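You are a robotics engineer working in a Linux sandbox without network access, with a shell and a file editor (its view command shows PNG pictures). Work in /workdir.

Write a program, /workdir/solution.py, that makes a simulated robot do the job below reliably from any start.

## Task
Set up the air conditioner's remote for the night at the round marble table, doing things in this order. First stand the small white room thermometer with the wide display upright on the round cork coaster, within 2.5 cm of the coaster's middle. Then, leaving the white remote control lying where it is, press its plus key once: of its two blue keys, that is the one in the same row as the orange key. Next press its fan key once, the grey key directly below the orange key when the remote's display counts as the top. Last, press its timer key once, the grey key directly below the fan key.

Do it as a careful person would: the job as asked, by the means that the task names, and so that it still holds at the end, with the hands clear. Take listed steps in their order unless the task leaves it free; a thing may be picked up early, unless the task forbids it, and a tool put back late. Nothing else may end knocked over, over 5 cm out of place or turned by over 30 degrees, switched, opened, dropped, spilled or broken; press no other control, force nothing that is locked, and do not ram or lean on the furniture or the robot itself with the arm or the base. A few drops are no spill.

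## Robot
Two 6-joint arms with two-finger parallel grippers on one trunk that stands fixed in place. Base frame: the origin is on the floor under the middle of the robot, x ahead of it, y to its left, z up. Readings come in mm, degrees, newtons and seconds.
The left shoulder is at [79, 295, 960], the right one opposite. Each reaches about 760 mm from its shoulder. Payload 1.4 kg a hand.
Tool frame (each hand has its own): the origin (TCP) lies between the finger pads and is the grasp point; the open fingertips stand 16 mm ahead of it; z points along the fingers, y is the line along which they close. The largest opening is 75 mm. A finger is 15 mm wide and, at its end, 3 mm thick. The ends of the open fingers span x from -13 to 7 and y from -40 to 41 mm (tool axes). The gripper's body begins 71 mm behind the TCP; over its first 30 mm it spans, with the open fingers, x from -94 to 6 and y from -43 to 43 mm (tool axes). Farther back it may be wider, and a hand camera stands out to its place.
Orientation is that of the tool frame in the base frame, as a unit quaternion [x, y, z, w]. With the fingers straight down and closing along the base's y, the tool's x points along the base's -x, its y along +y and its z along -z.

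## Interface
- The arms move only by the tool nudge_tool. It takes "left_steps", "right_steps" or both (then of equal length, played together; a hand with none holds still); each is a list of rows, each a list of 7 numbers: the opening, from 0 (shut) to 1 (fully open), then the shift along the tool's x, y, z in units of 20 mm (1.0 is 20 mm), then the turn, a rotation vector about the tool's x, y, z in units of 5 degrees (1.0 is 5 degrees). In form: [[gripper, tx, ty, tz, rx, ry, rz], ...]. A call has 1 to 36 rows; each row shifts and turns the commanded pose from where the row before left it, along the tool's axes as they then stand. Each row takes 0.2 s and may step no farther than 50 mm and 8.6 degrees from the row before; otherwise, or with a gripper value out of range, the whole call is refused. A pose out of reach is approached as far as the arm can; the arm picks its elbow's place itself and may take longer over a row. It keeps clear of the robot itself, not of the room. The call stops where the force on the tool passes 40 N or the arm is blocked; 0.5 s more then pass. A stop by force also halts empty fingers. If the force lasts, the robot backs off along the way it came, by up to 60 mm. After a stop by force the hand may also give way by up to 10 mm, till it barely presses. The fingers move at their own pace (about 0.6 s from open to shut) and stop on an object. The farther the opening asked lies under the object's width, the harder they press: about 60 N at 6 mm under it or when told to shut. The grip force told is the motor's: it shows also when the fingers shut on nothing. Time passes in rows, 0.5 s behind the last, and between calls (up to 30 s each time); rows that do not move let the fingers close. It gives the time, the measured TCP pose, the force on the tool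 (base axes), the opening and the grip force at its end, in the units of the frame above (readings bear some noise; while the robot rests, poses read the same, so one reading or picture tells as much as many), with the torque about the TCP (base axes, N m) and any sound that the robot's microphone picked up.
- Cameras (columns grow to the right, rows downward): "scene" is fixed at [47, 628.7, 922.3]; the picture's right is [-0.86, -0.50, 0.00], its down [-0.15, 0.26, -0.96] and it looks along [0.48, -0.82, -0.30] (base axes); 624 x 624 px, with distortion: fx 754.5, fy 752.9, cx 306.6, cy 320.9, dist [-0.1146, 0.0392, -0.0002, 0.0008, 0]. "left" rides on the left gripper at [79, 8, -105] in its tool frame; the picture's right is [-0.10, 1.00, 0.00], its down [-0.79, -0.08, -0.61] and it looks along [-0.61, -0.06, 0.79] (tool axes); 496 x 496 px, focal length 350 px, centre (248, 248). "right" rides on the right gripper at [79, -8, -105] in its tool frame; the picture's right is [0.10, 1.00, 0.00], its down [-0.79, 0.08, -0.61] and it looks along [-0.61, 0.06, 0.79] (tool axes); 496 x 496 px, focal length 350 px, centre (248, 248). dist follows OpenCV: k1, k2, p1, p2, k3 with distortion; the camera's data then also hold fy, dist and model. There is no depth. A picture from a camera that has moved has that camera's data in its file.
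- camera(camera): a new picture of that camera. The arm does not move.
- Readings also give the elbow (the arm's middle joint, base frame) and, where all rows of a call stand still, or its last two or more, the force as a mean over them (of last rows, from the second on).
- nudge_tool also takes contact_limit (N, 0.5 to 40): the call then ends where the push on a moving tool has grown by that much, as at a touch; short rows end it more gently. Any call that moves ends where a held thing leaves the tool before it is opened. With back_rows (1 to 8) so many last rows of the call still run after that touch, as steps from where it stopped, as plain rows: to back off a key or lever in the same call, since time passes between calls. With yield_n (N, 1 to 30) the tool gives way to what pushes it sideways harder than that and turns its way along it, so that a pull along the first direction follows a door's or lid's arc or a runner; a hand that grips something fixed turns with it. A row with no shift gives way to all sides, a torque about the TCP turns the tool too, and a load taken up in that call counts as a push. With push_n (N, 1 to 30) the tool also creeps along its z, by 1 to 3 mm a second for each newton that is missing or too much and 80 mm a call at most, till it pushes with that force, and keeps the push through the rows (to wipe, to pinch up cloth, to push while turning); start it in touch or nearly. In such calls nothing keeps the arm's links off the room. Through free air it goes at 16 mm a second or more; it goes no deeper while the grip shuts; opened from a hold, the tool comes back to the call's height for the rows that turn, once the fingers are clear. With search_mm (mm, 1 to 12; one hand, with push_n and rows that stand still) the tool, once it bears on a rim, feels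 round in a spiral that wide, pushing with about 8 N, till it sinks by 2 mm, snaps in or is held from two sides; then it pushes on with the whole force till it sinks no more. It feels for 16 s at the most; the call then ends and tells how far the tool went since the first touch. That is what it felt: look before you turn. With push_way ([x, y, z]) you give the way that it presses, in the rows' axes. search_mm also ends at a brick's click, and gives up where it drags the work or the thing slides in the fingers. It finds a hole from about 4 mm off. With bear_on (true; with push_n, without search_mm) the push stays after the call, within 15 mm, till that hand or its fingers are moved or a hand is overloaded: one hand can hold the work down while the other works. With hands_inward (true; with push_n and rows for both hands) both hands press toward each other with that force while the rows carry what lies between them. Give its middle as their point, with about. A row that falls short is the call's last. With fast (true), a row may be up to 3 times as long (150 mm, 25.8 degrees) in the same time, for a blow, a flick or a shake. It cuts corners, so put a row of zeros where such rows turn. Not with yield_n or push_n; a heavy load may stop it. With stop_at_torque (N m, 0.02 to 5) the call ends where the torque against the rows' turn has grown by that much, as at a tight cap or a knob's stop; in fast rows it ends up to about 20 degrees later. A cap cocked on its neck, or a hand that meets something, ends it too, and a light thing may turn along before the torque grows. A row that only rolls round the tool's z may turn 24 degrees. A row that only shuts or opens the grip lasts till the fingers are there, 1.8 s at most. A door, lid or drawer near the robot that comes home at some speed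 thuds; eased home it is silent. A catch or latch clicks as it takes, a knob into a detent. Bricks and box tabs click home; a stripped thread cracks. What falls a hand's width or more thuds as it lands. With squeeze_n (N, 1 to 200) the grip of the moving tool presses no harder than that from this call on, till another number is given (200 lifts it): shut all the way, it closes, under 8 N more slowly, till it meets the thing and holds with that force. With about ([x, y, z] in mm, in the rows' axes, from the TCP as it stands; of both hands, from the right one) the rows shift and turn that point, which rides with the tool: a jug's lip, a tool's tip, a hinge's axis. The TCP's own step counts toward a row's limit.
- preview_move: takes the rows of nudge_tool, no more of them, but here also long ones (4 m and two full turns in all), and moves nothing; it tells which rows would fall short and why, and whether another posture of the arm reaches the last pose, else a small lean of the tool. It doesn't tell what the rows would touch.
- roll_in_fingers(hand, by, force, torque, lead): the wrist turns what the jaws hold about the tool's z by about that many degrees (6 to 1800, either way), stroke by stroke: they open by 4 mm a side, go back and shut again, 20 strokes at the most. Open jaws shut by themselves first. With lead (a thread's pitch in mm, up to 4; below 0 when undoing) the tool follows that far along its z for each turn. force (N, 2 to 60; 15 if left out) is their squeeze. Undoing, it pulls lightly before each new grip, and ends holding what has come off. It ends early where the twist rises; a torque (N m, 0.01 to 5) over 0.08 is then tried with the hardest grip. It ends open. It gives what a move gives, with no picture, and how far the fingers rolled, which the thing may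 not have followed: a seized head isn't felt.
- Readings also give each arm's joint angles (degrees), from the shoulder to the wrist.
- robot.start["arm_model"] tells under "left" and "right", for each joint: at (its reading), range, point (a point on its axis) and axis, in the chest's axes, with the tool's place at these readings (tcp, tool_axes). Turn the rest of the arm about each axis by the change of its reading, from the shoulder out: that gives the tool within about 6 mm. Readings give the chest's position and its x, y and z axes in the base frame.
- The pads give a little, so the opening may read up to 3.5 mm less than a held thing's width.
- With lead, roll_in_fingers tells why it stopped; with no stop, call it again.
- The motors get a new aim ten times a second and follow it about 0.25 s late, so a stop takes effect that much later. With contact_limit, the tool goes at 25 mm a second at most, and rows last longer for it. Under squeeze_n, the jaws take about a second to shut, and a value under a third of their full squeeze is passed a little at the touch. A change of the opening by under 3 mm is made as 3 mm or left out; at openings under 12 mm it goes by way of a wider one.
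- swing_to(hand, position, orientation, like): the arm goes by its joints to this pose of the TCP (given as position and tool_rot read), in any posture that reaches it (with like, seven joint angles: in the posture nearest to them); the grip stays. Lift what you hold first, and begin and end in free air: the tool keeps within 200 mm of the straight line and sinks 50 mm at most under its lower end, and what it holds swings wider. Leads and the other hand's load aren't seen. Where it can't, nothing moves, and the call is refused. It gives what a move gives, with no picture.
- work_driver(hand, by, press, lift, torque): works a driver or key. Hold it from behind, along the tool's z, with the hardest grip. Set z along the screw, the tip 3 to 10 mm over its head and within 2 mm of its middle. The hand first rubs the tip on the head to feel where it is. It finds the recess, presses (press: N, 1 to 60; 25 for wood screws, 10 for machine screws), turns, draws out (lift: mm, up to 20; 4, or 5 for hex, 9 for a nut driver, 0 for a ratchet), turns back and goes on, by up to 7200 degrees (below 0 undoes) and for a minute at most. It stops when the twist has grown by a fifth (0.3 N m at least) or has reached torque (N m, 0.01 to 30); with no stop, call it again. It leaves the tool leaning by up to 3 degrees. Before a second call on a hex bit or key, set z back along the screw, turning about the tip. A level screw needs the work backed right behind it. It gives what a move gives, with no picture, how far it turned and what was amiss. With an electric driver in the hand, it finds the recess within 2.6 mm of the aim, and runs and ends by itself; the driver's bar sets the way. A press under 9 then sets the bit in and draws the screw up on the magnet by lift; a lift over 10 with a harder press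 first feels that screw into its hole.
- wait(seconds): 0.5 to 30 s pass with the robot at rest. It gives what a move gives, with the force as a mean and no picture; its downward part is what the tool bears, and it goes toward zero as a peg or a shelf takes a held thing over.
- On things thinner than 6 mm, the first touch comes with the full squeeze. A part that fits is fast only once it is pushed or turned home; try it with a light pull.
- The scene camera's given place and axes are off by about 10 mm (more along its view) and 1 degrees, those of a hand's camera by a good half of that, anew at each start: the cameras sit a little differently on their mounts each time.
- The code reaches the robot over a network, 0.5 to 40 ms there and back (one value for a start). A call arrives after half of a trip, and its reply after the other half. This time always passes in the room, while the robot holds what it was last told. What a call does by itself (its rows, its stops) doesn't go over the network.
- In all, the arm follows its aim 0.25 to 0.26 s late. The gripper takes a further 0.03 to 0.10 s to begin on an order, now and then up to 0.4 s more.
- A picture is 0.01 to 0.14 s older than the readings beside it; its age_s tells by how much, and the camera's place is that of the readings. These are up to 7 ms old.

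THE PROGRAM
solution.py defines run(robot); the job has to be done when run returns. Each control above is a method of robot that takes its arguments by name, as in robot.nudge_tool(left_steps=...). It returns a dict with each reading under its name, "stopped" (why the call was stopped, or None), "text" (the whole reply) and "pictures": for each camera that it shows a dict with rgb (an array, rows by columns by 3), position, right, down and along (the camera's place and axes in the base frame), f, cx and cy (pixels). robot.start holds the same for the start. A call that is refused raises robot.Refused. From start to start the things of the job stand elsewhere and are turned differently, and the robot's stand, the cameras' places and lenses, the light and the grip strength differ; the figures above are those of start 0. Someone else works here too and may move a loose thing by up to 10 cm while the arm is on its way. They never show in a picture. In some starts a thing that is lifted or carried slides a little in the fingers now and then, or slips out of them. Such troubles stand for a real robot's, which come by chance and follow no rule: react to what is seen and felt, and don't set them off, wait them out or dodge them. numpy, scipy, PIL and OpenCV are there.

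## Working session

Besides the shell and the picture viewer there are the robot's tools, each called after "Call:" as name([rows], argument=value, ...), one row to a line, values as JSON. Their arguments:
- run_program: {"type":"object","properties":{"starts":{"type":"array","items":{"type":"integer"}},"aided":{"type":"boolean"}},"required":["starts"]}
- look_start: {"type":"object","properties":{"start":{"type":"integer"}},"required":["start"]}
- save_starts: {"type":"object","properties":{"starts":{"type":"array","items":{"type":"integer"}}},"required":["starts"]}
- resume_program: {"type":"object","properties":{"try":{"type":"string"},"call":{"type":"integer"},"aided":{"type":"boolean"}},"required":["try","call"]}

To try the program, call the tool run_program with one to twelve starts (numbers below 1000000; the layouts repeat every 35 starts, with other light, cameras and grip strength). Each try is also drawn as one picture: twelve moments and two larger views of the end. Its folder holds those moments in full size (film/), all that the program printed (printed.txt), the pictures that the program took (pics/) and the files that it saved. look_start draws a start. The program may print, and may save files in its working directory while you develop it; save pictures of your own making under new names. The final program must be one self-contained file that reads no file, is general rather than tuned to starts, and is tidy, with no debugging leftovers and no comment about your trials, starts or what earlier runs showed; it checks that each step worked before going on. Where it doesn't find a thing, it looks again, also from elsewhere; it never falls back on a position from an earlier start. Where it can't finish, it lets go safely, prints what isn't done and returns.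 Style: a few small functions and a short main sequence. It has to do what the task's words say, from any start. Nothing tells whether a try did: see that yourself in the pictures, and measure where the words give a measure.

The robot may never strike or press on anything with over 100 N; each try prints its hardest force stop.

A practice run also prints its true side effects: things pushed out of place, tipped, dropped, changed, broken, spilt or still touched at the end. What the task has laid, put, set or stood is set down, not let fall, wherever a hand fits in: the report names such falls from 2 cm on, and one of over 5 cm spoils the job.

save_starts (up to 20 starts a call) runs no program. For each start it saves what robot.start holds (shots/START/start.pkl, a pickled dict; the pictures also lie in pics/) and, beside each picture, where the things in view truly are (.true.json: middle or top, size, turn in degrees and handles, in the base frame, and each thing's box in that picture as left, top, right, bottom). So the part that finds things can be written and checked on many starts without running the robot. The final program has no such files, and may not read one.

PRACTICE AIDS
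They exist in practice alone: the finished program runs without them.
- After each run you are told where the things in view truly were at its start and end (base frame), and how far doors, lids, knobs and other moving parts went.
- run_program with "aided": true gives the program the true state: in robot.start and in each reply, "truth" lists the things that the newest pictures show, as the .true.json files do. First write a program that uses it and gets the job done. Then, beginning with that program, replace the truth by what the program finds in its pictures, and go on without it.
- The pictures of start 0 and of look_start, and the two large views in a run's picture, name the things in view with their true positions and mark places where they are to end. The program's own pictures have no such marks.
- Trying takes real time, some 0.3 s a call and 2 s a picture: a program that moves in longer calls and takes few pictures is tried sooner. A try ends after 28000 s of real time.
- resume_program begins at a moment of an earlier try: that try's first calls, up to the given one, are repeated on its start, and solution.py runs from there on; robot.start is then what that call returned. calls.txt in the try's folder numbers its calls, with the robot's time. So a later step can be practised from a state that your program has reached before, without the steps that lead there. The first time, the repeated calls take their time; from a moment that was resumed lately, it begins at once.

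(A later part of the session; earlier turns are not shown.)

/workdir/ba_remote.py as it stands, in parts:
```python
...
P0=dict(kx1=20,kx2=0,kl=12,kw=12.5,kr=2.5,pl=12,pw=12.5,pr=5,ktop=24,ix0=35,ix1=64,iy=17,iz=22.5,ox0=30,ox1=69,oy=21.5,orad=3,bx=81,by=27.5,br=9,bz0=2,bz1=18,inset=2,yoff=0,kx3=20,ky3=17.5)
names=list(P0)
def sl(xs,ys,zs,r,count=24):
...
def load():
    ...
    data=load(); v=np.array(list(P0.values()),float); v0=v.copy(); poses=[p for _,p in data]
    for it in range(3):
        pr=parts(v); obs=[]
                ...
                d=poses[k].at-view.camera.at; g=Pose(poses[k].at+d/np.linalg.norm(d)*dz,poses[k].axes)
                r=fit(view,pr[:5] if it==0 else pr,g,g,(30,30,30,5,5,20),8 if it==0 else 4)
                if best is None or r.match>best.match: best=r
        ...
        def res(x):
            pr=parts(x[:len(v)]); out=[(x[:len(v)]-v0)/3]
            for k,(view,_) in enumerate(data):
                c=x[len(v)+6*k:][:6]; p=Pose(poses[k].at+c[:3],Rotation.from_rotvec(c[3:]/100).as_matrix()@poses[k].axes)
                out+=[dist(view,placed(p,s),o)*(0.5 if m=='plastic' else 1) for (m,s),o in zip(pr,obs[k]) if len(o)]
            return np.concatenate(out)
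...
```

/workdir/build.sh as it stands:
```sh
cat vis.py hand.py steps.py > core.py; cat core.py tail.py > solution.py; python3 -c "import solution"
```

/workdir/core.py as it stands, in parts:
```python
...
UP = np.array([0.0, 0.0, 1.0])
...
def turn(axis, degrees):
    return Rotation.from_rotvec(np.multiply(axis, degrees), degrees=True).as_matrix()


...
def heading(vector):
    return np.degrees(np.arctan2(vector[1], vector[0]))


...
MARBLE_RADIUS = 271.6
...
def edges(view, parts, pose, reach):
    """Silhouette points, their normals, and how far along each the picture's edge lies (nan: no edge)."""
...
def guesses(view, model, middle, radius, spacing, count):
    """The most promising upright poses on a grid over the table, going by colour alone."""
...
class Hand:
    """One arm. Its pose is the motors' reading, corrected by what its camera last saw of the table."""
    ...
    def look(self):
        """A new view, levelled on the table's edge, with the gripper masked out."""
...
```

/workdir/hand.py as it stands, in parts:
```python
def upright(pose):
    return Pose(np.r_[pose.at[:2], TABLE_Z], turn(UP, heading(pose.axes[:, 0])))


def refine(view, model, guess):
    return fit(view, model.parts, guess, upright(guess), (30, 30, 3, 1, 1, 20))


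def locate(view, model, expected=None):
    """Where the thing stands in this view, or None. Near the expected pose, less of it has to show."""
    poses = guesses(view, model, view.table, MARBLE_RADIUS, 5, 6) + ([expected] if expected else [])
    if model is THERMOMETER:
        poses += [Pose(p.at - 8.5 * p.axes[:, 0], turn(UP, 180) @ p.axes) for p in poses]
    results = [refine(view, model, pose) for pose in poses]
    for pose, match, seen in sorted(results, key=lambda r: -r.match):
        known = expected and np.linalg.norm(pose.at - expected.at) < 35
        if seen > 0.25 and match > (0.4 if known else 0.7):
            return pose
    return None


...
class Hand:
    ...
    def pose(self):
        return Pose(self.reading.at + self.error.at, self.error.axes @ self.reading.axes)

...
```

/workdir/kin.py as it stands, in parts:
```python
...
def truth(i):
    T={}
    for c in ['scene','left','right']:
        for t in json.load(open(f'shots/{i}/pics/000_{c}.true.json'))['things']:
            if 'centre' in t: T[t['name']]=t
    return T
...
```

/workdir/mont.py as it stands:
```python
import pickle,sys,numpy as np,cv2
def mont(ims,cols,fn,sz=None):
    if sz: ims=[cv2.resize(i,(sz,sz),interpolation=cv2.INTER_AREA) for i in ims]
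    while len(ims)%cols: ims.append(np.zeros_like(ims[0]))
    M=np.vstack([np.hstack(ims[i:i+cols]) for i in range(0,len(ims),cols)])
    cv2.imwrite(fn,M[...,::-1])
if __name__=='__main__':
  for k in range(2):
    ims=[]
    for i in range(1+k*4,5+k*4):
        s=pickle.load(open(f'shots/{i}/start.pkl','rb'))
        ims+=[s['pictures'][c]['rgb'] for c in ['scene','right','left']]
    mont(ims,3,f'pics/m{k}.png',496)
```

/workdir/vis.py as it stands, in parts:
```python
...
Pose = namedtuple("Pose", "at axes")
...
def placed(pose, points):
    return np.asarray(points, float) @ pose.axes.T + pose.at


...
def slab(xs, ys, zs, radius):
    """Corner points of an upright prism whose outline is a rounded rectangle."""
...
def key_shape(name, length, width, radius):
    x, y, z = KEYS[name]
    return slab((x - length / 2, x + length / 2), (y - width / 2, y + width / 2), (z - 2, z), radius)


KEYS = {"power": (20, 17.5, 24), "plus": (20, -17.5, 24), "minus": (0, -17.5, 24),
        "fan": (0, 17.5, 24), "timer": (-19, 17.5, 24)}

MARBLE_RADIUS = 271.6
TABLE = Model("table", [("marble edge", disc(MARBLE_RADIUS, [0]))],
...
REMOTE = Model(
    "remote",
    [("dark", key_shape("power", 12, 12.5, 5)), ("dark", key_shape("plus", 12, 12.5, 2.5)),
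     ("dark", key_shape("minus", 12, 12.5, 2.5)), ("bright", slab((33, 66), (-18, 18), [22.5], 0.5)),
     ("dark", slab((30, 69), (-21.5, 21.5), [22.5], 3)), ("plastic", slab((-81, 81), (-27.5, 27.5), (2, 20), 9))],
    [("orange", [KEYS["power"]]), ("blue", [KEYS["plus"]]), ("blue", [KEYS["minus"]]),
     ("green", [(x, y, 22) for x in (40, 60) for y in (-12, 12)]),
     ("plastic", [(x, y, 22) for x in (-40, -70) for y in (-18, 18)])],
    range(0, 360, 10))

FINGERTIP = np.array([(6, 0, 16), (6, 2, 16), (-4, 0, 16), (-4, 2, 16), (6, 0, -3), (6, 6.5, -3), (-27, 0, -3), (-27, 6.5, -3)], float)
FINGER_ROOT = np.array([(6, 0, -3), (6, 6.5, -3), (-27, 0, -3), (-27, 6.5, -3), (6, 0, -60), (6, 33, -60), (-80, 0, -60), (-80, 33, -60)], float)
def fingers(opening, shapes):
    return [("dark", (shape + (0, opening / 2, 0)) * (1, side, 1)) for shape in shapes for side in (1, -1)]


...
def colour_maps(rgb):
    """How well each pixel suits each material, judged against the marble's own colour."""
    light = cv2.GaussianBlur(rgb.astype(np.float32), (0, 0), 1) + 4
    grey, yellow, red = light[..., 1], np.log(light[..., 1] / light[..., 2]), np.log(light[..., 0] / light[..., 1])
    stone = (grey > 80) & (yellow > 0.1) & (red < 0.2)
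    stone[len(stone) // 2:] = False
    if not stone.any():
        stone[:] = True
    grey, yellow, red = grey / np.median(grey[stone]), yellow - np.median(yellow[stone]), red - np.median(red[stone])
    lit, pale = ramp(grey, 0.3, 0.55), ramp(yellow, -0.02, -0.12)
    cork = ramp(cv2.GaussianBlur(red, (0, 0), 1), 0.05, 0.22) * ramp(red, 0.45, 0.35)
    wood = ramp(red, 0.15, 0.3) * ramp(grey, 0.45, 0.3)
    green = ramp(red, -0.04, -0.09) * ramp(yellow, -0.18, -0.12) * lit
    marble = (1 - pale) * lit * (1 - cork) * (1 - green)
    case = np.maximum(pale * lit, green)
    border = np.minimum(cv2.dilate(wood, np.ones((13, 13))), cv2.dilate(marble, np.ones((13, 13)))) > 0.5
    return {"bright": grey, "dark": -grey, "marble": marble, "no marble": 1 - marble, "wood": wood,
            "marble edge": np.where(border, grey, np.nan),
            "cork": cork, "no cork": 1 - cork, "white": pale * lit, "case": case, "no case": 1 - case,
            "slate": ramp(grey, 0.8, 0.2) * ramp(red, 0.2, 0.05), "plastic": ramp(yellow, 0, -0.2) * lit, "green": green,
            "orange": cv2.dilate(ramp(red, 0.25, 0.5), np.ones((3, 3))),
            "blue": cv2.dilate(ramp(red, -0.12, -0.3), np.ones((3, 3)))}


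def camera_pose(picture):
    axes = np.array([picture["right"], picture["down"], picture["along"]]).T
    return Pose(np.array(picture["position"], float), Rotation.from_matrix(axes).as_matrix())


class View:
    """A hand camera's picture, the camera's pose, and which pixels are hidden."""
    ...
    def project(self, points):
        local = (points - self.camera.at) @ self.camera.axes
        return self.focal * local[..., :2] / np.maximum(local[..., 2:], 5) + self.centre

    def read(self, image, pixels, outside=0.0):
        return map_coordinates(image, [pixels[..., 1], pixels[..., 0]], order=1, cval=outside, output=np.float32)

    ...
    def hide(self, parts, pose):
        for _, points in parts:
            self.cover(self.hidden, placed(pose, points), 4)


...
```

```bash
cd /workdir && python3 - <<'E'
s=open('vis.py').read()
s=s.replace('''KEYS = {"power": (20, 17.5, 24), "plus": (20, -17.5, 24), "minus": (0, -17.5, 24),
        "fan": (0, 17.5, 24), "timer": (-19, 17.5, 24)}''','''KEYS = {"power": (20, 17.6, 23.6), "plus": (20, -17.6, 23.6), "minus": (0.5, -17.6, 23.6),
        "fan": (0.5, 17.6, 23.6), "timer": (-19, 17.6, 23.6)}''')
s=s.replace("(y - width / 2, y + width / 2), (z - 2, z), radius)","(y - width / 2, y + width / 2), (22, z), radius)")
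a=s.index('    [("dark", key_shape("power"'); b=s.index('    [("orange"')
s=s[:a]+'''    [("dark", key_shape("power", 12, 13.8, 5.3)), ("dark", key_shape("plus", 12, 13.1, 2.5)),
     ("dark", key_shape("minus", 12, 13.1, 2.5)), ("bright", slab((34, 65.5), (-17.8, 17.2), [22.3], 0.3)),
     ("dark", slab((30, 69.8), (-22.5, 22.5), [22.2], 5.5)),
     ("plastic", np.vstack([slab((-80.3, 80.3), (-27.1, 27.1), (1.5, 17.7), 7.6), slab((-78, 78), (-25, 25), (0, 22), 5.4)]))],
'''+s[b:]
open('vis.py','w').write(s)
s=open('hand.py').read()
s=s.replace("upright(guess), (30, 30, 3, 1, 1, 20))","upright(guess), (30, 30, 4, 1.5, 1.5, 20))")
open('hand.py','w').write(s)
E
sh build.sh; cat > t_rem.py <<'E'
import pickle,numpy as np,sys
from core import *
import core
np.set_printoptions(suppress=True,precision=1,linewidth=180)
def restore(l):
    v=View(l['reply']['pictures'][l['side']]); mount=Pose(*l['mount']); tool=Pose(*l['tool']); v.camera=Pose(*l['camera'])
    v.hide(fingers(l['opening'],[FINGERTIP,FINGER_ROOT]),tool); v.hidden[int(v.project(placed(tool,(6,0,-55)))[1]):]=1
    v.table=l['table'] if l['table'] is not None else tool.at
    return v,tool
if __name__=='__main__':
  for run in sys.argv[1:]:
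    d=pickle.load(open(f'runs/{run}/looks.pkl','rb'))
    for i,l in enumerate(d['looks']):
        if 'remote' not in l['found']: continue
        v,tool=restore(l); old=Pose(*l['found']['remote'])
        rs=[refine(v,REMOTE,Pose(old.at+dd,old.axes)) for dd in ((0,0,0),(4,4,0),(-4,3,4),(0,-5,-3))]
        r=max(rs,key=lambda r:r.match); tip=(placed(tool,(6,0,16))-r.pose.at)@r.pose.axes
        print(i,l['where'],old.at,r.pose.at,r.pose.axes[:2,2]*57.3,f'{r.match:.2f}/{r.seen:.2f}','spread',np.array([np.linalg.norm(q.pose.at-r.pose.at) for q in rs]),'tip',tip)
E
python3 t_rem.py 005_start3; python3 t_rem.py 006_start3 | tail -22
```

```text
2 survey [445.9 -59.9 547.8] [445.2 -59.3 550.5] [-0.6 -0.6] 0.94/0.63 spread [0. 0. 0. 0.] tip [-45.2 137.8 277.1]
17 survey [442.4 -55.  545.2] [441.6 -55.4 548.3] [-1.5 -1.4] 1.00/0.87 spread [0. 0. 0. 0.] tip [-65.4 -60.4 281. ]
18 hover [447.2 -54.7 552.4] [445.8 -55.5 553.8] [-1.   0.9] 0.89/0.70 spread [0. 0. 0. 0.] tip [ 20.6 -15.   64.5]
19 hover [447.6 -56.2 552.7] [446.8 -56.6 553.3] [-1.1  0.8] 0.77/0.66 spread [0. 0. 0. 0.] tip [ 15.2 -17.1  45.5]
20 hover [447.2 -57.2 553.2] [446.9 -57.3 553.3] [-1.1  0.9] 0.75/0.62 spread [0. 0. 0. 0.] tip [ 21.7 -16.5  37.3]
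21 hover [446.8 -57.3 552.8] [446.8 -57.1 552.6] [-1.1  0.9] 0.72/0.62 spread [0. 0. 0. 0.] tip [ 21.  -17.1  33.9]
22 hover [446.3 -56.5 552.9] [446.2 -56.5 552.8] [-1.1  0.9] 0.69/0.59 spread [0.2 0.  0.2 0.2] tip [ 20.4 -18.9  30.5]
23 press [446.8 -55.9 552.5] [446.8 -55.9 552.3] [-1.1  0.9] 0.68/0.55 spread [0. 0. 0. 0.] tip [ 20.1 -19.1  23.5]
24 hover [448.9 -54.4 553.2] [447.6 -55.2 554.5] [-1.1  0.9] 0.87/0.70 spread [0. 0. 0. 0.] tip [ 22.1 -19.   67.6]
25 hover [447.8 -54.5 552.9] [446.8 -55.1 553.8] [-1.1  1. ] 0.86/0.69 spread [0. 0. 0. 0.] tip [ 23.2 -16.2  56.6]
26 hover [447.1 -54.7 552.9] [446.8 -54.8 553. ] [-1.1  0.9] 0.74/0.63 spread [0. 0. 0. 0.] tip [ 21.4 -16.9  38.3]
27 hover [447.  -55.  553.1] [446.7 -55.2 553.2] [-1.1  1. ] 0.74/0.61 spread [0. 0. 0. 0.] tip [ 21.9 -16.5  32.4]
28 hover [446.5 -55.1 552.9] [446.4 -55.1 552.8] [-1.1  1. ] 0.72/0.60 spread [0.1 0.1 0.  0. ] tip [ 21.  -16.9  31.1]
29 press [450.6 -52.9 552.7] [450.3 -53.2 552.6] [-1.1  1. ] 0.66/0.53 spread [0. 0. 0. 0.] tip [ 17.2 -18.5  22.7]
30 hover [453.6 -49.9 554.1] [450.9 -50.9 556.3] [-0.9  0.7] 0.89/0.76 spread [0. 0. 0. 0.] tip [-0.6 13.  63.4]
31 hover [452.7 -49.7 553.7] [450.3 -50.5 555.6] [-0.9  0.8] 0.87/0.73 spread [ 0.  13.  13.1  0. ] tip [ 8.7 19.  58.3]
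32 hover [452.8 -48.8 553.2] [452.1 -48.8 553.6] [-0.8 -0. ] 0.80/0.75 spread [0.1 0.  0.  0. ] tip [ 0.1 17.4 38.1]
33 hover [452.6 -49.1 553.3] [451.8 -49.3 553.8] [-0.8  0. ] 0.83/0.74 spread [0. 0. 0. 0.] tip [ 0.6 17.8 32.8]
34 hover [452.6 -49.  553.5] [451.9 -49.2 553.9] [-0.8  0. ] 0.82/0.74 spread [0. 0. 0. 0.] tip [ 1.2 18.1 30.3]
35 press [458.  -45.3 552.8] [457.5 -45.4 553. ] [-0.9  0.2] 0.76/0.74 spread [0. 0. 0. 0.] tip [ 1.  18.  23.4]
36 hover [459.7 -44.5 554. ] [456.3 -45.7 556.5] [-0.8  0.5] 0.82/0.76 spread [0. 0. 0. 0.] tip [-14.   18.8  67.9]
37 hover [458.9 -44.8 553.5] [458.1 -44.6 554.1] [-0.9 -0.2] 0.79/0.78 spread [0. 0. 0. 0.] tip [-17.3  18.   54.9]
38 hover [458.7 -44.3 553.4] [457.9 -44.4 553.9] [-0.6 -0.2] 0.81/0.80 spread [0. 0. 0. 0.] tip [-17.3  18.3  38.2]
39 hover [458.5 -44.5 553.6] [457.9 -44.6 553.9] [-0.8 -0. ] 0.77/0.80 spread [0. 0. 0. 0.] tip [-17.9  17.9  31.8]
40 hover [458.7 -45.1 553.5] [458.1 -45.2 553.9] [-0.7  0. ] 0.79/0.79 spread [0. 0. 0. 0.] tip [-17.8  18.   31.3]
41 press [464.7 -40.2 552.9] [464.2 -40.4 553.1] [-0.7  0.3] 0.74/0.80 spread [0. 0. 0. 0.] tip [-18.1  17.9  23.3]
42 survey [462.5 -45.5 544.5] [461.6 -45.9 547.3] [-1.4 -0.9] 1.00/0.89 spread [0. 0. 0. 0.] tip [-84.6 -64.1 288.6]
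36 hover2 [460.9 -44.5 553.6] [460.3 -44.6 554. ] [-0.8  0. ] 0.75/0.79 spread [0. 0. 0. 0.] tip [-16.8  17.2  32.4]
37 RES timer 5 20 [465.6 -41.5 554.4] [464.9 -41.3 554.9] [-1.  -0.2] 0.77/0.80 spread [0. 0. 0. 0.] tip [-24.7  13.   58.7]
38 hover2 [466.1 -47.1 551.3] [463.8 -48.2 555. ] [-0.6  0.5] 0.95/0.76 spread [ 0.  12.4 12.4  0. ] tip [25.6 -7.8 78.5]
39 hover2 [464.  -46.1 552. ] [462.7 -47.  553.7] [-0.7  0.8] 0.92/0.64 spread [0. 0. 0. 0.] tip [ 21.6 -18.5  35.2]
40 hover2 [463.3 -45.4 551.6] [462.  -46.3 553.1] [-0.7  0.9] 0.91/0.61 spread [0. 0. 0. 0.] tip [ 23.2 -17.7  30.7]
41 RES plus 3 1 [464.9 -44.2 552.2] [463.2 -45.3 554.6] [-0.7  0.7] 0.92/0.72 spread [0. 0. 0. 0.] tip [ 14.2 -21.3  54.8]
42 hover2 [468.9 -39.1 548.7] [466.  -39.9 552.2] [-1.  -2.6] 0.96/0.85 spread [0. 0. 0. 0.] tip [-4.4 14.3 65. ]
43 hover2 [467.1 -39.5 549.1] [464.9 -39.9 551.5] [-0.8 -1.9] 0.95/0.81 spread [0. 0. 0. 0.] tip [ 4.  19.1 34.4]
44 hover2 [467.3 -38.9 549.2] [464.9 -39.7 551.4] [-0.9 -1.8] 0.93/0.78 spread [0. 0. 0. 0.] tip [ 2.9 18.8 29.9]
45 RES fan 5 1 [468.5 -39.5 550. ] [466.1 -39.9 552.8] [-0.8 -2.4] 0.95/0.85 spread [0. 0. 0. 0.] tip [-4.3 16.9 50.9]
46 hover2 [467.7 -40.9 550.3] [464.5 -41.9 554.3] [-1.  -0.6] 0.98/0.82 spread [0. 0. 0. 0.] tip [ 1.3 18.7 63.2]
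47 hover2 [467.9 -41.  549.6] [465.1 -41.7 552.6] [-0.9 -1.3] 0.96/0.82 spread [0. 0. 0. 0.] tip [ 6.1 21.  38.3]
48 hover2 [467.9 -41.4 549.4] [466.  -41.5 551.4] [-0.8 -1.8] 0.94/0.80 spread [0. 0. 0. 0.] tip [ 2.6 19.3 30.2]
49 RES fan 7 1 [469.2 -40.3 549.8] [467.1 -40.4 552.4] [-0.8 -2.6] 0.94/0.87 spread [0. 0. 0. 0.] tip [-6.2 15.7 51.5]
50 hover2 [469.  -41.1 550. ] [465.8 -42.1 554. ] [-1.  -0.7] 0.98/0.82 spread [0. 0. 0. 0.] tip [ 0.8 18.1 62.6]
51 hover2 [469.  -40.9 549.6] [466.5 -41.4 552.3] [-0.8 -1.7] 0.94/0.82 spread [0. 0. 0. 0.] tip [ 4.8 20.3 36.3]
52 hover2 [469.3 -40.  548.4] [466.6 -41.  550.9] [-0.9 -1.9] 0.90/0.79 spread [0. 0. 0. 0.] tip [ 1.9 18.6 29.8]
53 RES fan 10 1 [470.1 -40.2 549.2] [467.5 -40.7 552.3] [-0.8 -2.8] 0.92/0.87 spread [0. 0. 0. 0.] tip [-7.2 15.2 53.4]
54 hover2 [469.3 -42.1 550. ] [466.1 -43.2 554.1] [-1.  -0.7] 0.99/0.81 spread [0. 0. 0. 0.] tip [ 3.2 19.1 62.9]
55 hover2 [469.6 -41.  548.9] [467.1 -41.5 551.5] [-0.9 -2.1] 0.93/0.81 spread [0. 0. 0. 0.] tip [ 2.5 18.3 35.1]
56 hover2 [469.4 -40.  549.1] [466.8 -40.9 551.5] [-0.9 -2. ] 0.90/0.76 spread [0. 0. 0. 0.] tip [ 3.4 18.4 28.4]
57 RES fan 5 20 [470.1 -39.5 549.1] [467.2 -40.3 552.5] [-0.9 -2.5] 0.95/0.85 spread [0. 0. 0. 0.] tip [-2.9 16.2 52.1]
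```

```bash
cd /workdir && cat > ov.py <<'E'
import cv2,numpy as np
from core import *
def overlay(v,rgb,parts,p,centre,half=120,s=3.5):
    c=v.project(placed(p,centre)).astype(int); x0,y0=max(0,min(496-2*half,c[0]-half)),max(0,min(496-2*half,c[1]-half))
    im=cv2.resize(rgb[y0:y0+2*half,x0:x0+2*half],None,fx=s,fy=s,interpolation=cv2.INTER_CUBIC)
    pts,n,g,_=edges(v,parts,p,3)
    for q,gg in zip(v.project(pts),g):
        cv2.circle(im,tuple((((q-(x0,y0))+.5)*s-.5).round().astype(int)),1,(0,255,0) if abs(gg)<.6 else (255,255,0) if abs(gg)<1.6 else (255,0,0) if np.isfinite(gg) else (0,0,255),-1)
    return im
E
python3 - <<'E'
from t_rem import *
from ov import *
d=pickle.load(open('/workdir/runs/006_start3/looks.pkl','rb')); l=d['looks'][44]; v,tool=restore(l); rgb=l['reply']['pictures']['right']['rgb']
a=refine(v,REMOTE,Pose(*l['found']['remote'])); b=Pose(*pickle.load(open('ba_remote.pkl','rb'))[1][13]); c=refine(v,REMOTE,b)
print(a,c,b)
cv2.imwrite('pics/m.png',np.hstack([overlay(v,rgb,REMOTE.parts,p,(10,0,22),130,3.3) for p in (a.pose,b)])[...,::-1])
E
```

```text
Fit(pose=Pose(at=array([464.9, -39.7, 551.4]), axes=array([[ 1. , -0.1, -0. ],
       [ 0.1,  1. , -0. ],
       [ 0. ,  0. ,  1. ]])), match=np.float64(0.9267886855241264), seen=0.7805194805194805) Fit(pose=Pose(at=array([464.9, -39.8, 551.4]), axes=array([[ 1. , -0.1, -0. ],
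       [ 0.1,  1. , -0. ],
       [ 0. ,  0. ,  1. ]])), match=np.float64(0.9251247920133111), seen=0.7795071335927367) Pose(at=array([461.2, -42.4, 554.9]), axes=array([[ 1. , -0.1, -0. ],
       [ 0.1,  1. ,  0. ],
       [ 0. , -0. ,  1. ]]))
```

View /workdir/pics/m.png

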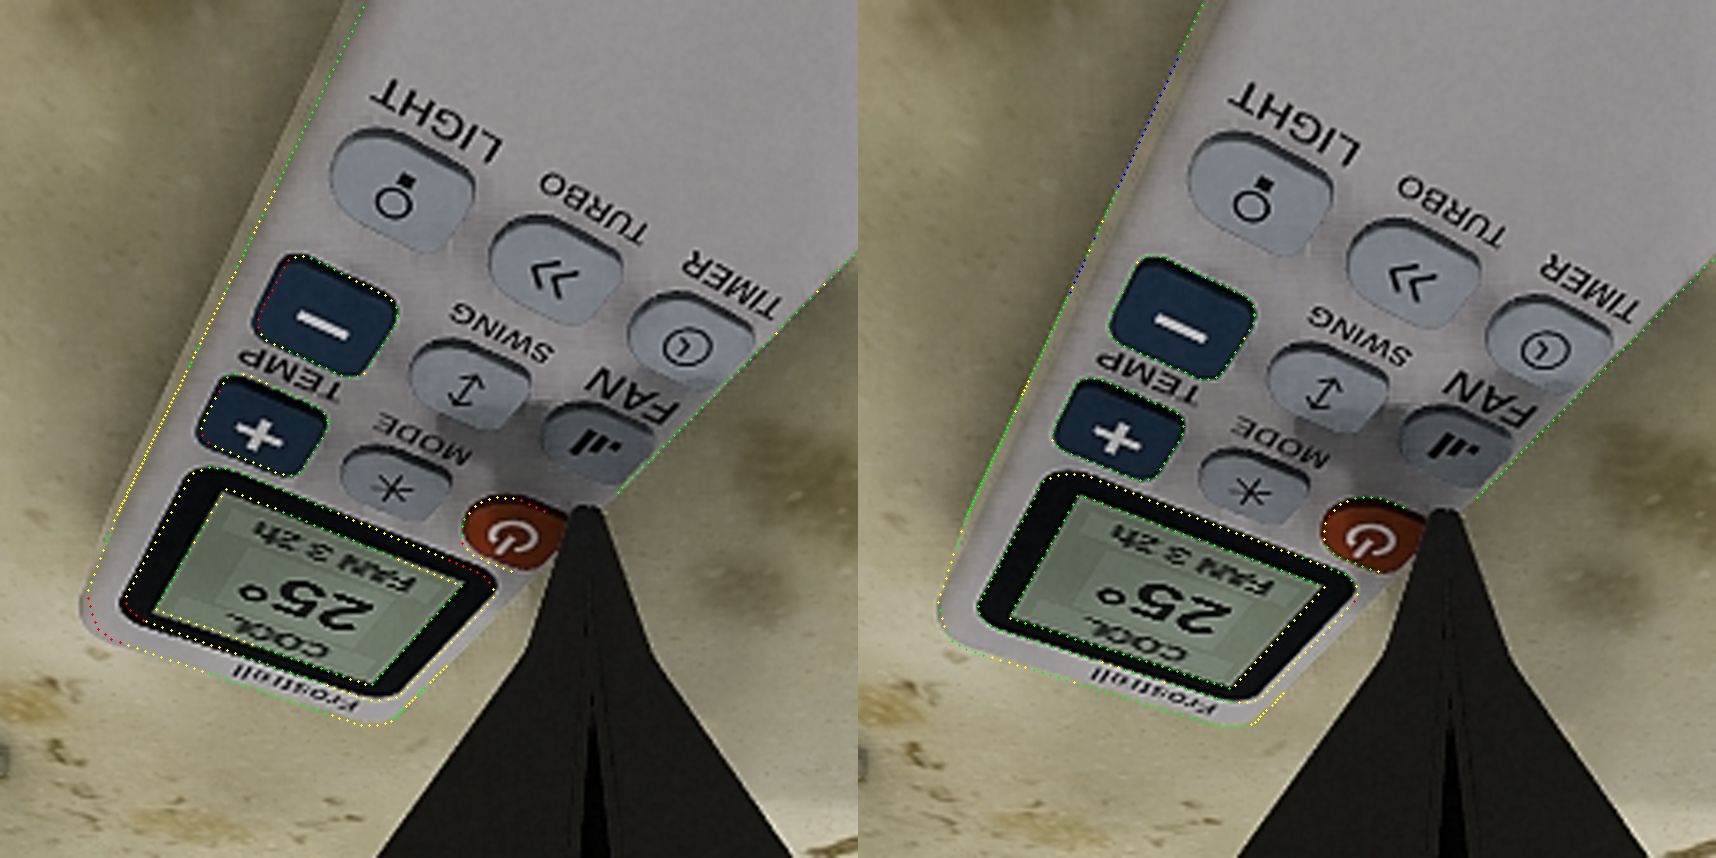

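```bash
cd /workdir && sed -e "s/(0.5 if m=='plastic' else 1)/(0.05 if m=='plastic' else 1)/; s/pr\[:5\] if it==0 else pr/pr[:5]/; s/,17.5,p/,17.6,p/; s/-17.5,p/-17.6,p/g; s/range(3):/range(4):/" -e "s/^names=list(P0)/P0.update(kx2=.5,kl=12,kw=13.1,pl=12,pw=13.8,pr=5.3,ktop=23.6,ix0=34,ix1=65.5,iy=17.5,iz=22.3,ox1=69.8,oy=22.5,orad=5.5,yoff=-.3); names=list(P0)/" ba_remote.py > ba_remote2.py && python3 ba_remote2.py | head -22; cat t_det.py
```

```text
{'kx1': 20.04, 'kx2': 0.39, 'kl': 12.0, 'kw': 13.16, 'kr': 2.5, 'pl': 12.12, 'pw': 13.66, 'pr': 5.46, 'ktop': 23.5, 'ix0': 34.03, 'ix1': 65.63, 'iy': 17.61, 'iz': 22.26, 'ox0': 30.01, 'ox1': 69.78, 'oy': 22.38, 'orad': 5.33, 'bx': 80.24, 'by': 27.28, 'br': 8.71, 'bz0': 1.2, 'bz1': 17.79, 'inset': 2.17, 'yoff': -0.13, 'kx3': 20.05, 'ky3': 17.5} 0.061692536851293056
{'kx1': 19.98, 'kx2': 0.36, 'kl': 12.08, 'kw': 13.18, 'kr': 2.53, 'pl': 12.18, 'pw': 13.66, 'pr': 5.49, 'ktop': 23.43, 'ix0': 34.05, 'ix1': 65.7, 'iy': 17.64, 'iz': 22.23, 'ox0': 30.0, 'ox1': 69.86, 'oy': 22.35, 'orad': 5.3, 'bx': 79.98, 'by': 27.19, 'br': 9.38, 'bz0': 1.0, 'bz1': 18.05, 'inset': 2.15, 'yoff': -0.05, 'kx3': 20.06, 'ky3': 17.5} 0.06271121545506447
{'kx1': 20.01, 'kx2': 0.33, 'kl': 12.14, 'kw': 13.2, 'kr': 2.56, 'pl': 12.24, 'pw': 13.7, 'pr': 5.54, 'ktop': 23.39, 'ix0': 34.07, 'ix1': 65.77, 'iy': 17.65, 'iz': 22.21, 'ox0': 29.99, 'ox1': 69.93, 'oy': 22.35, 'orad': 5.29, 'bx': 79.74, 'by': 27.16, 'br': 9.57, 'bz0': 0.92, 'bz1': 18.1, 'inset': 2.13, 'yoff': -0.03, 'kx3': 20.05, 'ky3': 17.5} 0.06369554748691542
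{'kx1': 20.0, 'kx2': 0.31, 'kl': 12.18, 'kw': 13.2, 'kr': 2.58, 'pl': 12.29, 'pw': 13.73, 'pr': 5.57, 'ktop': 23.36, 'ix0': 34.08, 'ix1': 65.84, 'iy': 17.66, 'iz': 22.18, 'ox0': 29.98, 'ox1': 70.0, 'oy': 22.36, 'orad': 5.31, 'bx': 79.51, 'by': 27.15, 'br': 9.35, 'bz0': 0.89, 'bz1': 18.08, 'inset': 2.13, 'yoff': -0.02, 'kx3': 20.03, 'ky3': 17.5} 0.06399935697376691
0 [442.26 -55.65 546.54] [-2.84 -0.57] [442.41 -55.04 545.22] 0.06 185
1 [446.34 -57.39 553.18] [-0.72  0.93] [446.8  -57.27 552.76] 0.09 289
2 [446.87 -55.07 553.95] [-0.89  1.16] [447.8  -54.5  552.91] 0.07 405
3 [449.8  -53.37 553.13] [-0.68  0.99] [450.59 -52.95 552.65] 0.09 191
4 [450.52 -49.76 554.44] [-0.91  0.78] [452.58 -49.07 553.3 ] 0.07 443
5 [456.82 -45.46 554.95] [-0.84  0.71] [458.89 -44.81 553.53] 0.06 413
6 [462.23 -41.02 553.93] [-0.61  0.81] [464.66 -40.2  552.91] 0.1 319
7 [445.99 -55.75 554.35] [-0.91  1.15] [447.21 -54.99 552.99] 0.07 438
8 [446.57 -56.54 555.05] [-0.93  1.17] [447.67 -55.88 553.82] 0.07 393
9 [449.49 -55.39 553.9 ] [-0.76  1.  ] [450.08 -55.16 553.44] 0.09 248
10 [454.23 -51.15 554.12] [-0.76  1.  ] [455.05 -50.83 553.48] 0.09 299
11 [459.52 -44.77 556.25] [-1.07  0.78] [461.64 -44.04 554.7 ] 0.06 408
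12 [463.32 -42.32 555.98] [-0.95  0.67] [465.63 -41.51 554.44] 0.06 384
13 [462.77 -41.85 553.51] [-0.71  0.64] [467.28 -38.9  549.15] 0.05 496
14 [465.1  -43.15 553.77] [-0.76  0.67] [468.97 -40.91 549.61] 0.06 545
15 [497.1  -59.9  553.24] [-0.72 -1.02] [498.2 -62.2 550. ] 0.07 573
16 [503.43 -56.93 553.34] [-0.71 -1.06] [504.5 -58.4 550. ] 0.11 471
17 [508.72 -55.05 553.37] [-0.72 -1.08] [513.2 -59.4 550. ] 0.06 423
from core import *
import core,pickle,time,sys
from kin import truth
np.set_printoptions(suppress=True,linewidth=200,precision=1)
class Fake:
    def __init__(s,st): s.start=st
    def camera(s,camera): return s.start
F=[];of=core.fit
def ff(*a,**k):
    r=of(*a,**k); F.append((a[1],r)); return r
core.fit=ff
for i in range(25):
    s=pickle.load(open(f'shots/{i}/start.pkl','rb')); T=truth(i)
    for c in ('left','right'):
        t=time.time(); h=Hand(Fake(s),c); v=h.look(); out=f'{i}{c[0]} tab {F[-1][1].match:.2f}/{F[-1][1].seen:.2f} {Rotation.from_matrix(h.error.axes).as_rotvec(degrees=True)[:2]} {h.error.at[2]:.0f}'
        if h.table is None: print(out,'NO TABLE'); continue
        C=np.array(T['round marble table']['centre'][:2])
        for n,m in (('room thermometer',THERMOMETER),('coaster',COASTER),('white remote control',REMOTE)):
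            F.clear(); p=locate(v,m); b=max((r for _,r in F),key=lambda r:r.match)
            if p is None: out+=f' | none {b.match:.2f}/{b.seen:.2f}'; continue
            b=[r for _,r in F if r.pose is p][0]; d=T[n]['centre'][:2]-C; e=p.at[:2]-h.table[:2]
            oth=max([r.match for _,r in F if np.linalg.norm(r.pose.at-p.at)>30 and r.seen>.3]+[0])
            out+=f' | {b.match:.2f}/{b.seen:.2f} o{oth:.2f} {e-d} z{p.at[2]-550:.0f} y{heading(p.axes[:,0]):.0f}'
        print(out,f'{time.time()-t:.1f}s')
```

```bash
cd /workdir && python3 - <<'E'
s=open('vis.py').read()
a=s.index('KEYS = {'); b=s.index('MARBLE_RADIUS =')
s=s[:a]+'''KEYS = {"power": (20, 17.6, 23.4), "plus": (20, -17.6, 23.4), "minus": (0.3, -17.6, 23.4),
        "fan": (0.3, 17.6, 23.4), "timer": (-19.4, 17.6, 23.4)}

'''+s[b:]
a=s.index('    [("dark", key_shape("power"'); b=s.index('    [("orange"')
s=s[:a]+'''    [("dark", key_shape("power", 12.3, 13.7, 5.6)), ("dark", key_shape("plus", 12.2, 13.2, 2.6)),
     ("dark", key_shape("minus", 12.2, 13.2, 2.6)), ("bright", slab((34.1, 65.8), (-17.65, 17.65), [22.2], 0.3)),
     ("dark", slab((30, 70), (-22.35, 22.35), [22.1], 5.3))],
'''+s[b:]
open('vis.py','w').write(s)
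E
sh build.sh; python3 t_det.py | awk -F'|' '{print substr($1,1,4), $4}'
```

```text
0l t  0.98/0.58 o0.80 [ 1.8 -4.9] z3 y3 0.8s
0r t  0.98/0.82 o0.33 [-0.6  1.9] z-1 y2 0.8s
1l t  0.99/0.89 o0.28 [-1.5  1.5] z1 y3 0.8s
1r t  1.00/1.00 o0.00 [-0.4 -1.8] z1 y4 0.8s
2l t  1.00/0.74 o0.28 [-0.3 -0.6] z1 y5 0.8s
2r t  1.00/1.00 o0.00 [-0.5  1.9] z1 y5 0.8s
3l t  1.00/0.91 o0.20 [-0.3  1.7] z-1 y5 0.8s
3r t  1.00/0.70 o0.86 [ 0.1 -0.8] z1 y6 0.8s
4l t  0.99/0.71 o0.29 [-1.6  2.6] z-1 y2 0.8s
4r t  1.00/0.78 o0.29 [-0.8  1. ] z-0 y3 0.8s
5l t  1.00/0.78 o0.00 [-0.7  1.6] z-1 y4 0.8s
5r t  1.00/0.73 o0.00 [ 0.9 -6.1] z-2 y4 0.8s
6l t  0.97/0.99 o0.25 [-0.9  2.4] z1 y3 0.8s
6r t  1.00/0.98 o0.23 [-0.8  1.8] z2 y4 0.8s
7l t  1.00/0.88 o0.25 [-1.7  5.2] z-1 y1 0.8s
7r t  1.00/0.95 o0.00 [-2.2  2.3] z1 y0 0.8s
8l t  0.98/0.80 o0.23 [-0.2  0.1] z-1 y5 0.8s
8r t  1.00/0.93 o0.31 [-2.   2.3] z-1 y-0 0.8s
9l t  none 0.26/0.51 0.7s
9r t  1.00/1.00 o0.17 [ 1.  -0.1] z0 y5 0.8s
10l   none 0.30/0.28 0.8s
10r   1.00/1.00 o0.39 [ 16.7 -14.1] z-7 y7 0.8s
11l   0.99/0.57 o0.00 [ 1.  -2.1] z2 y4 0.9s
11r   1.00/0.49 o0.31 [-0.6  0.8] z-1 y3 0.8s
12l   1.00/0.81 o0.31 [-2.2  3.8] z0 y1 0.8s
12r   1.00/0.99 o0.00 [ 1.6 -4.1] z-0 y7 0.8s
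13l   0.88/0.43 o0.86 [110.2  -9.5] z5 y-178 0.8s
13r   1.00/0.61 o0.00 [-0.4  0.8] z1 y4 0.8s
14l   0.98/0.84 o0.00 [-0.4 -1.6] z1 y5 0.8s
14r   1.00/0.98 o0.00 [-1.9  3.6] z3 y3 0.8s
15l   1.00/0.93 o0.00 [ 1.1 -2.7] z2 y8 0.8s
15r   1.00/1.00 o0.32 [-0.3 -1.4] z1 y5 0.8s
16l   none 0.23/0.47 0.8s
16r   1.00/0.85 o0.32 [-0.1  0.6] z-0 y3 0.8s
17l   1.00/0.88 o0.00 [ 0.8 -2.4] z0 y7 0.8s
17r   1.00/0.84 o0.39 [ 4.7 -6.4] z-1 y9 0.8s
18l   0.99/0.77 o0.28 [ 0.4 -0.4] z-0 y4 0.8s
18r   1.00/0.99 o0.00 [1.3 0.9] z2 y5 0.8s
19l   0.98/0.58 o0.31 [ 2.8 -6.2] z4 y5 0.8s
19r   1.00/0.95 o0.00 [0.3 0.7] z-2 y2 0.8s
20l   1.00/0.82 o0.15 [ 2.5 -3.6] z1 y8 0.8s
20r   1.00/0.92 o0.21 [ 3.5 -3.8] z-1 y6 0.8s
21l   0.99/0.44 o0.82 [ 1.1 -1.8] z0 y5 0.8s
21r   1.00/0.92 o0.26 [0.7 1.1] z-0 y2 0.8s
22l   0.96/0.98 o0.26 [-0.6  1.5] z-0 y4 0.8s
22r   0.97/1.00 o0.00 [ 3.1 -3.1] z-0 y6 0.8s
23l   0.98/0.85 o0.31 [-1.5  1.8] z1 y3 0.8s
23r   1.00/0.96 o0.26 [ 1.1 -2.7] z-0 y6 0.8s
24l   1.00/0.53 o0.00 [0.3 0.7] z1 y3 0.8s
24r   none 0.33/0.33 0.8s
```

```bash
cd /workdir && cat > t_g.py <<'E'
from core import *
import core,pickle,sys
from kin import truth
from mont import mont
np.set_printoptions(suppress=True,linewidth=200,precision=2)
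class Fake:
    def __init__(s,st): s.start=st
    def camera(s,camera): return s.start
ims=[]
for i,c in ((9,'left'),(10,'left'),(16,'left'),(24,'right'),(13,'left'),(10,'right')):
    s=pickle.load(open(f'shots/{i}/start.pkl','rb')); T=truth(i); h=Hand(Fake(s),c); v=h.look()
    d=np.array(T['white remote control']['centre'][:2])-T['round marble table']['centre'][:2]
    tp=Pose(h.table+np.r_[d,0],turn(UP,4))
    print(i,c,[(np.round(g.at[:2]-tp.at[:2]),round(heading(g.axes[:,0]))) for g in guesses(v,REMOTE,v.table,MARBLE_RADIUS,5,4)])
    r=refine(v,REMOTE,tp); print('   from truth',r.match,r.seen,r.pose.at-tp.at,[(m,v.read(v.maps[m],v.project(placed(r.pose,p))).mean().round(2)) for m,p in REMOTE.probes])
    cc=v.project(placed(tp,(20,0,22))).astype(int); x0,y0=np.clip(cc-60,0,376)
    cr=lambda a: cv2.resize(a[y0:y0+120,x0:x0+120],None,fx=2.4,fy=2.4,interpolation=cv2.INTER_CUBIC)
    ims+=[cr(s['pictures'][c]['rgb']),cr((np.dstack([v.maps['orange'],v.maps['green'],v.maps['blue']])*255).astype(np.uint8))]
mont(ims,6,'pics/m.png')
E
python3 t_g.py
```

```text
9 left [(array([281.,  94.]), -10), (array([291.,  84.]), 30), (array([101., -26.]), -30), (array([ 1., 14.]), 170)]
   from truth 0.4666666666666667 0.08187134502923976 [ 0.62 -2.03 -0.01] [('orange', np.float32(0.0)), ('blue', np.float32(0.0)), ('blue', np.float32(0.0)), ('green', np.float32(0.0)), ('plastic', np.float32(0.0))]
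10 left [(array([276., 114.]), -10), (array([281., 109.]), 30), (array([281., 139.]), -70), (array([306., 104.]), 70)]
   from truth 0.0 0.0 [0. 0. 0.] [('orange', np.float32(0.0)), ('blue', np.float32(0.0)), ('blue', np.float32(0.0)), ('green', np.float32(0.0)), ('plastic', np.float32(0.0))]
16 left [(array([260., 149.]), 10), (array([275., 144.]), 50), (array([230., 164.]), 0), (array([-5., 34.]), 160)]
   from truth 0.43333333333333335 0.07602339181286549 [-4.12  7.48 -0.24] [('orange', np.float32(0.0)), ('blue', np.float32(0.0)), ('blue', np.float32(0.0)), ('green', np.float32(0.0)), ('plastic', np.float32(0.0))]
24 right [(array([111., 294.]), 180), (array([226., 199.]), 70), (array([-199.,  144.]), -150), (array([316.,  44.]), 180)]
   from truth 0.9746835443037974 0.6583333333333333 [ 0.35  1.28 -0.84] [('orange', np.float32(0.0)), ('blue', np.float32(0.0)), ('blue', np.float32(0.02)), ('green', np.float32(0.75)), ('plastic', np.float32(1.0))]
13 left [(array([ 10., -16.]), 10), (array([115.,  -6.]), -170), (array([-30., -76.]), -90), (array([-60., -71.]), -100)]
   from truth 0.8571428571428571 0.7777777777777778 [  7.69 -12.1    8.32] [('orange', np.float32(0.02)), ('blue', np.float32(0.33)), ('blue', np.float32(0.52)), ('green', np.float32(1.0)), ('plastic', np.float32(0.95))]
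10 right [(array([ 11., -16.]), 10), (array([206., 249.]), -170), (array([316.,  54.]), -170), (array([ -54., -216.]), -100)]
   from truth 1.0 1.0 [ 16.68 -14.08  -7.39] [('orange', np.float32(0.0)), ('blue', np.float32(0.0)), ('blue', np.float32(0.23)), ('green', np.float32(1.0)), ('plastic', np.float32(1.0))]
```

View /workdir/pics/m.png

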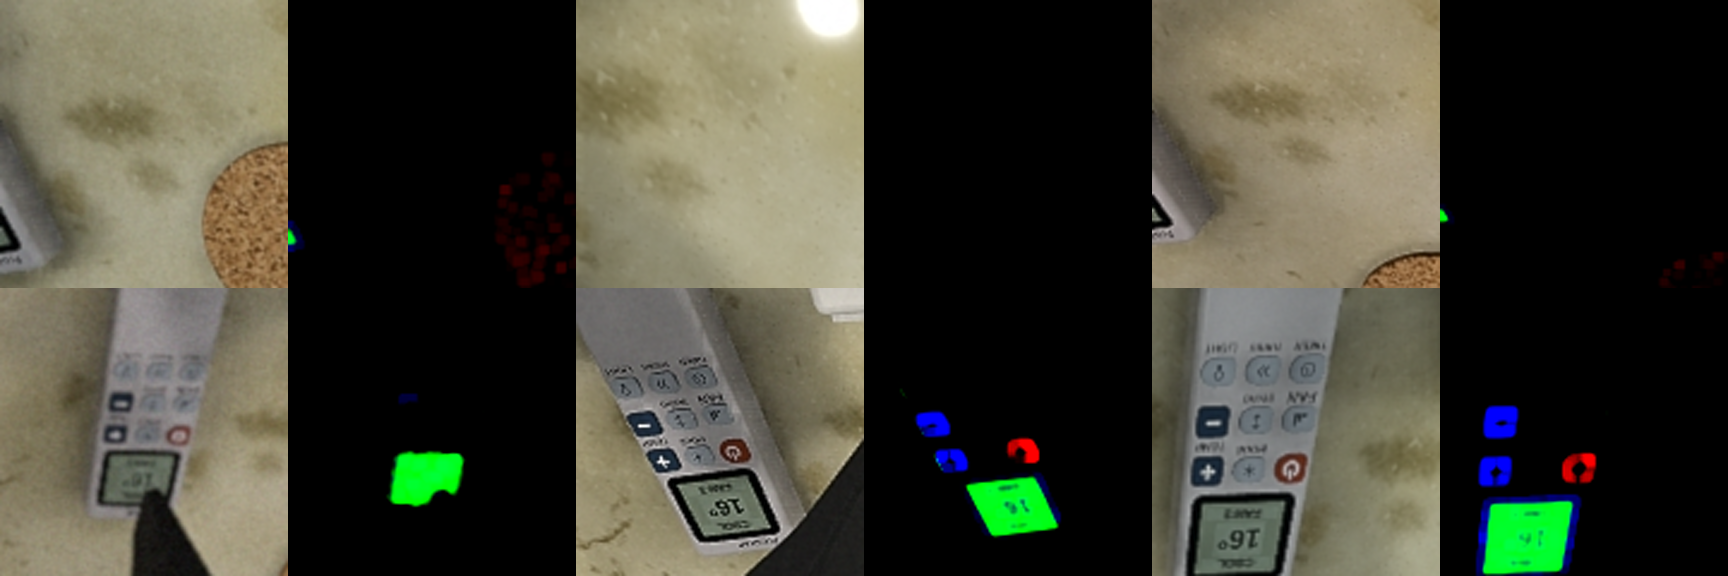

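```bash
cd /workdir && python3 - <<'E'
s=open('vis.py').read()
a=s.index('    [("orange"'); b=s.index('    range(0, 360, 10))')
s=s[:a]+'''    [("green", [(x, y, 22) for x in (38, 50, 62) for y in (-13, 13)]),
     ("slate", [(x, y, 23) for x in (-4, 4, 16, 24) for y in (-22, -13)]),
     ("plastic", [(x, y, 22) for x in (-40, -70) for y in (-20, 20)])],
'''+s[b:]
a=s.index(', "green": green,'); b=s.index('def camera_pose')
s=s[:a]+', "green": green}\n\n\n'+s[b:]
open('vis.py','w').write(s)
s=open('hand.py').read()
s=s.replace("key=lambda r: -r.match):\n        known","key=lambda r: -r.match * r.seen ** 0.3):\n        known")
open('hand.py','w').write(s)
E
sh build.sh; python3 t_det.py | awk -F'|' '{print substr($1,1,4), $4}'
```

```text
0l t  0.98/0.57 o0.76 [ 1.5 -4.1] z4 y3 1.0s
0r t  0.98/0.82 o0.45 [-0.6  1.9] z-1 y2 1.0s
1l t  0.99/0.89 o0.12 [-1.5  1.5] z1 y3 0.9s
1r t  1.00/1.00 o0.00 [-0.3 -1.7] z1 y4 1.0s
2l t  1.00/0.74 o0.15 [-0.2 -0.7] z1 y5 0.9s
2r t  1.00/1.00 o0.53 [-0.5  1.9] z1 y5 0.9s
3l t  1.00/0.91 o0.24 [-0.3  1.7] z-0 y4 0.9s
3r t  1.00/0.70 o0.86 [ 0.1 -0.8] z1 y6 1.0s
4l t  0.98/0.67 o0.95 [-1.5  2.5] z-1 y2 1.0s
4r t  1.00/0.78 o0.00 [-0.8  1. ] z-0 y3 1.0s
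5l t  1.00/0.78 o0.00 [-0.6  1.6] z-1 y4 0.9s
5r t  1.00/0.73 o0.67 [ 0.9 -6.1] z-2 y4 0.9s
6l t  0.97/0.99 o0.24 [-0.9  2.4] z1 y3 0.9s
6r t  1.00/0.98 o0.37 [-0.8  1.9] z2 y4 0.9s
7l t  1.00/0.88 o0.00 [-1.7  5.1] z-1 y1 0.9s
7r t  1.00/0.95 o0.00 [-2.1  2.3] z1 y0 0.9s
8l t  0.98/0.80 o0.18 [-0.2  0.1] z-1 y5 0.9s
8r t  1.00/0.93 o0.27 [-2.   2.3] z-1 y-0 0.9s
9l t  none 0.30/0.15 0.9s
9r t  1.00/1.00 o0.11 [ 1.  -0.1] z0 y5 0.9s
10l   none 0.27/0.19 0.8s
10r   1.00/1.00 o0.00 [ 16.7 -14.1] z-7 y7 0.9s
11l   0.99/0.57 o0.09 [ 1.  -2.1] z2 y4 0.9s
11r   1.00/0.49 o0.69 [-0.5  0.9] z-1 y3 0.9s
12l   1.00/0.81 o0.34 [-2.2  3.8] z0 y1 0.9s
12r   1.00/0.99 o0.00 [ 1.6 -4.1] z-0 y7 0.9s
13l   0.87/0.74 o0.69 [  7.7 -12.1] z8 y3 0.9s
13r   1.00/0.61 o0.88 [-0.4  0.8] z1 y4 0.9s
14l   0.98/0.86 o0.00 [-0.3 -1.7] z1 y5 0.9s
14r   1.00/0.98 o0.30 [-1.9  3.6] z3 y3 0.9s
15l   1.00/0.93 o0.00 [ 1.1 -2.7] z2 y8 0.9s
15r   1.00/1.00 o0.23 [-0.3 -1.4] z1 y5 0.9s
16l   none 0.35/0.27 0.9s
16r   1.00/0.85 o0.47 [-0.1  0.6] z-1 y3 0.9s
17l   1.00/0.88 o0.77 [ 0.8 -2.4] z0 y7 0.9s
17r   1.00/0.84 o0.00 [ 4.7 -6.4] z-1 y9 0.9s
18l   0.99/0.77 o0.00 [ 0.4 -0.4] z-0 y4 0.9s
18r   1.00/0.98 o0.31 [1.3 0.9] z2 y5 0.9s
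19l   0.98/0.51 o0.38 [ 2.8 -6.3] z4 y5 0.9s
19r   1.00/0.95 o0.00 [0.3 0.7] z-2 y2 0.9s
20l   1.00/0.76 o0.23 [ 2.5 -3.6] z1 y8 0.9s
20r   1.00/0.92 o0.37 [ 3.5 -3.8] z-1 y6 0.9s
21l   0.99/0.44 o0.82 [ 1.1 -1.8] z0 y5 0.9s
21r   1.00/0.92 o0.00 [0.7 1.1] z-0 y2 0.9s
22l   0.96/0.98 o0.00 [-0.7  1.5] z-0 y4 0.9s
22r   0.97/1.00 o0.00 [ 3.1 -3.1] z-0 y6 0.9s
23l   0.98/0.85 o0.22 [-1.5  1.8] z1 y3 0.9s
23r   1.00/0.96 o0.00 [ 1.1 -2.8] z-0 y6 0.9s
24l   1.00/0.54 o0.00 [0.4 0.7] z1 y3 0.9s
24r   0.97/0.67 o0.75 [0.4 1.3] z-1 y3 0.9s
```

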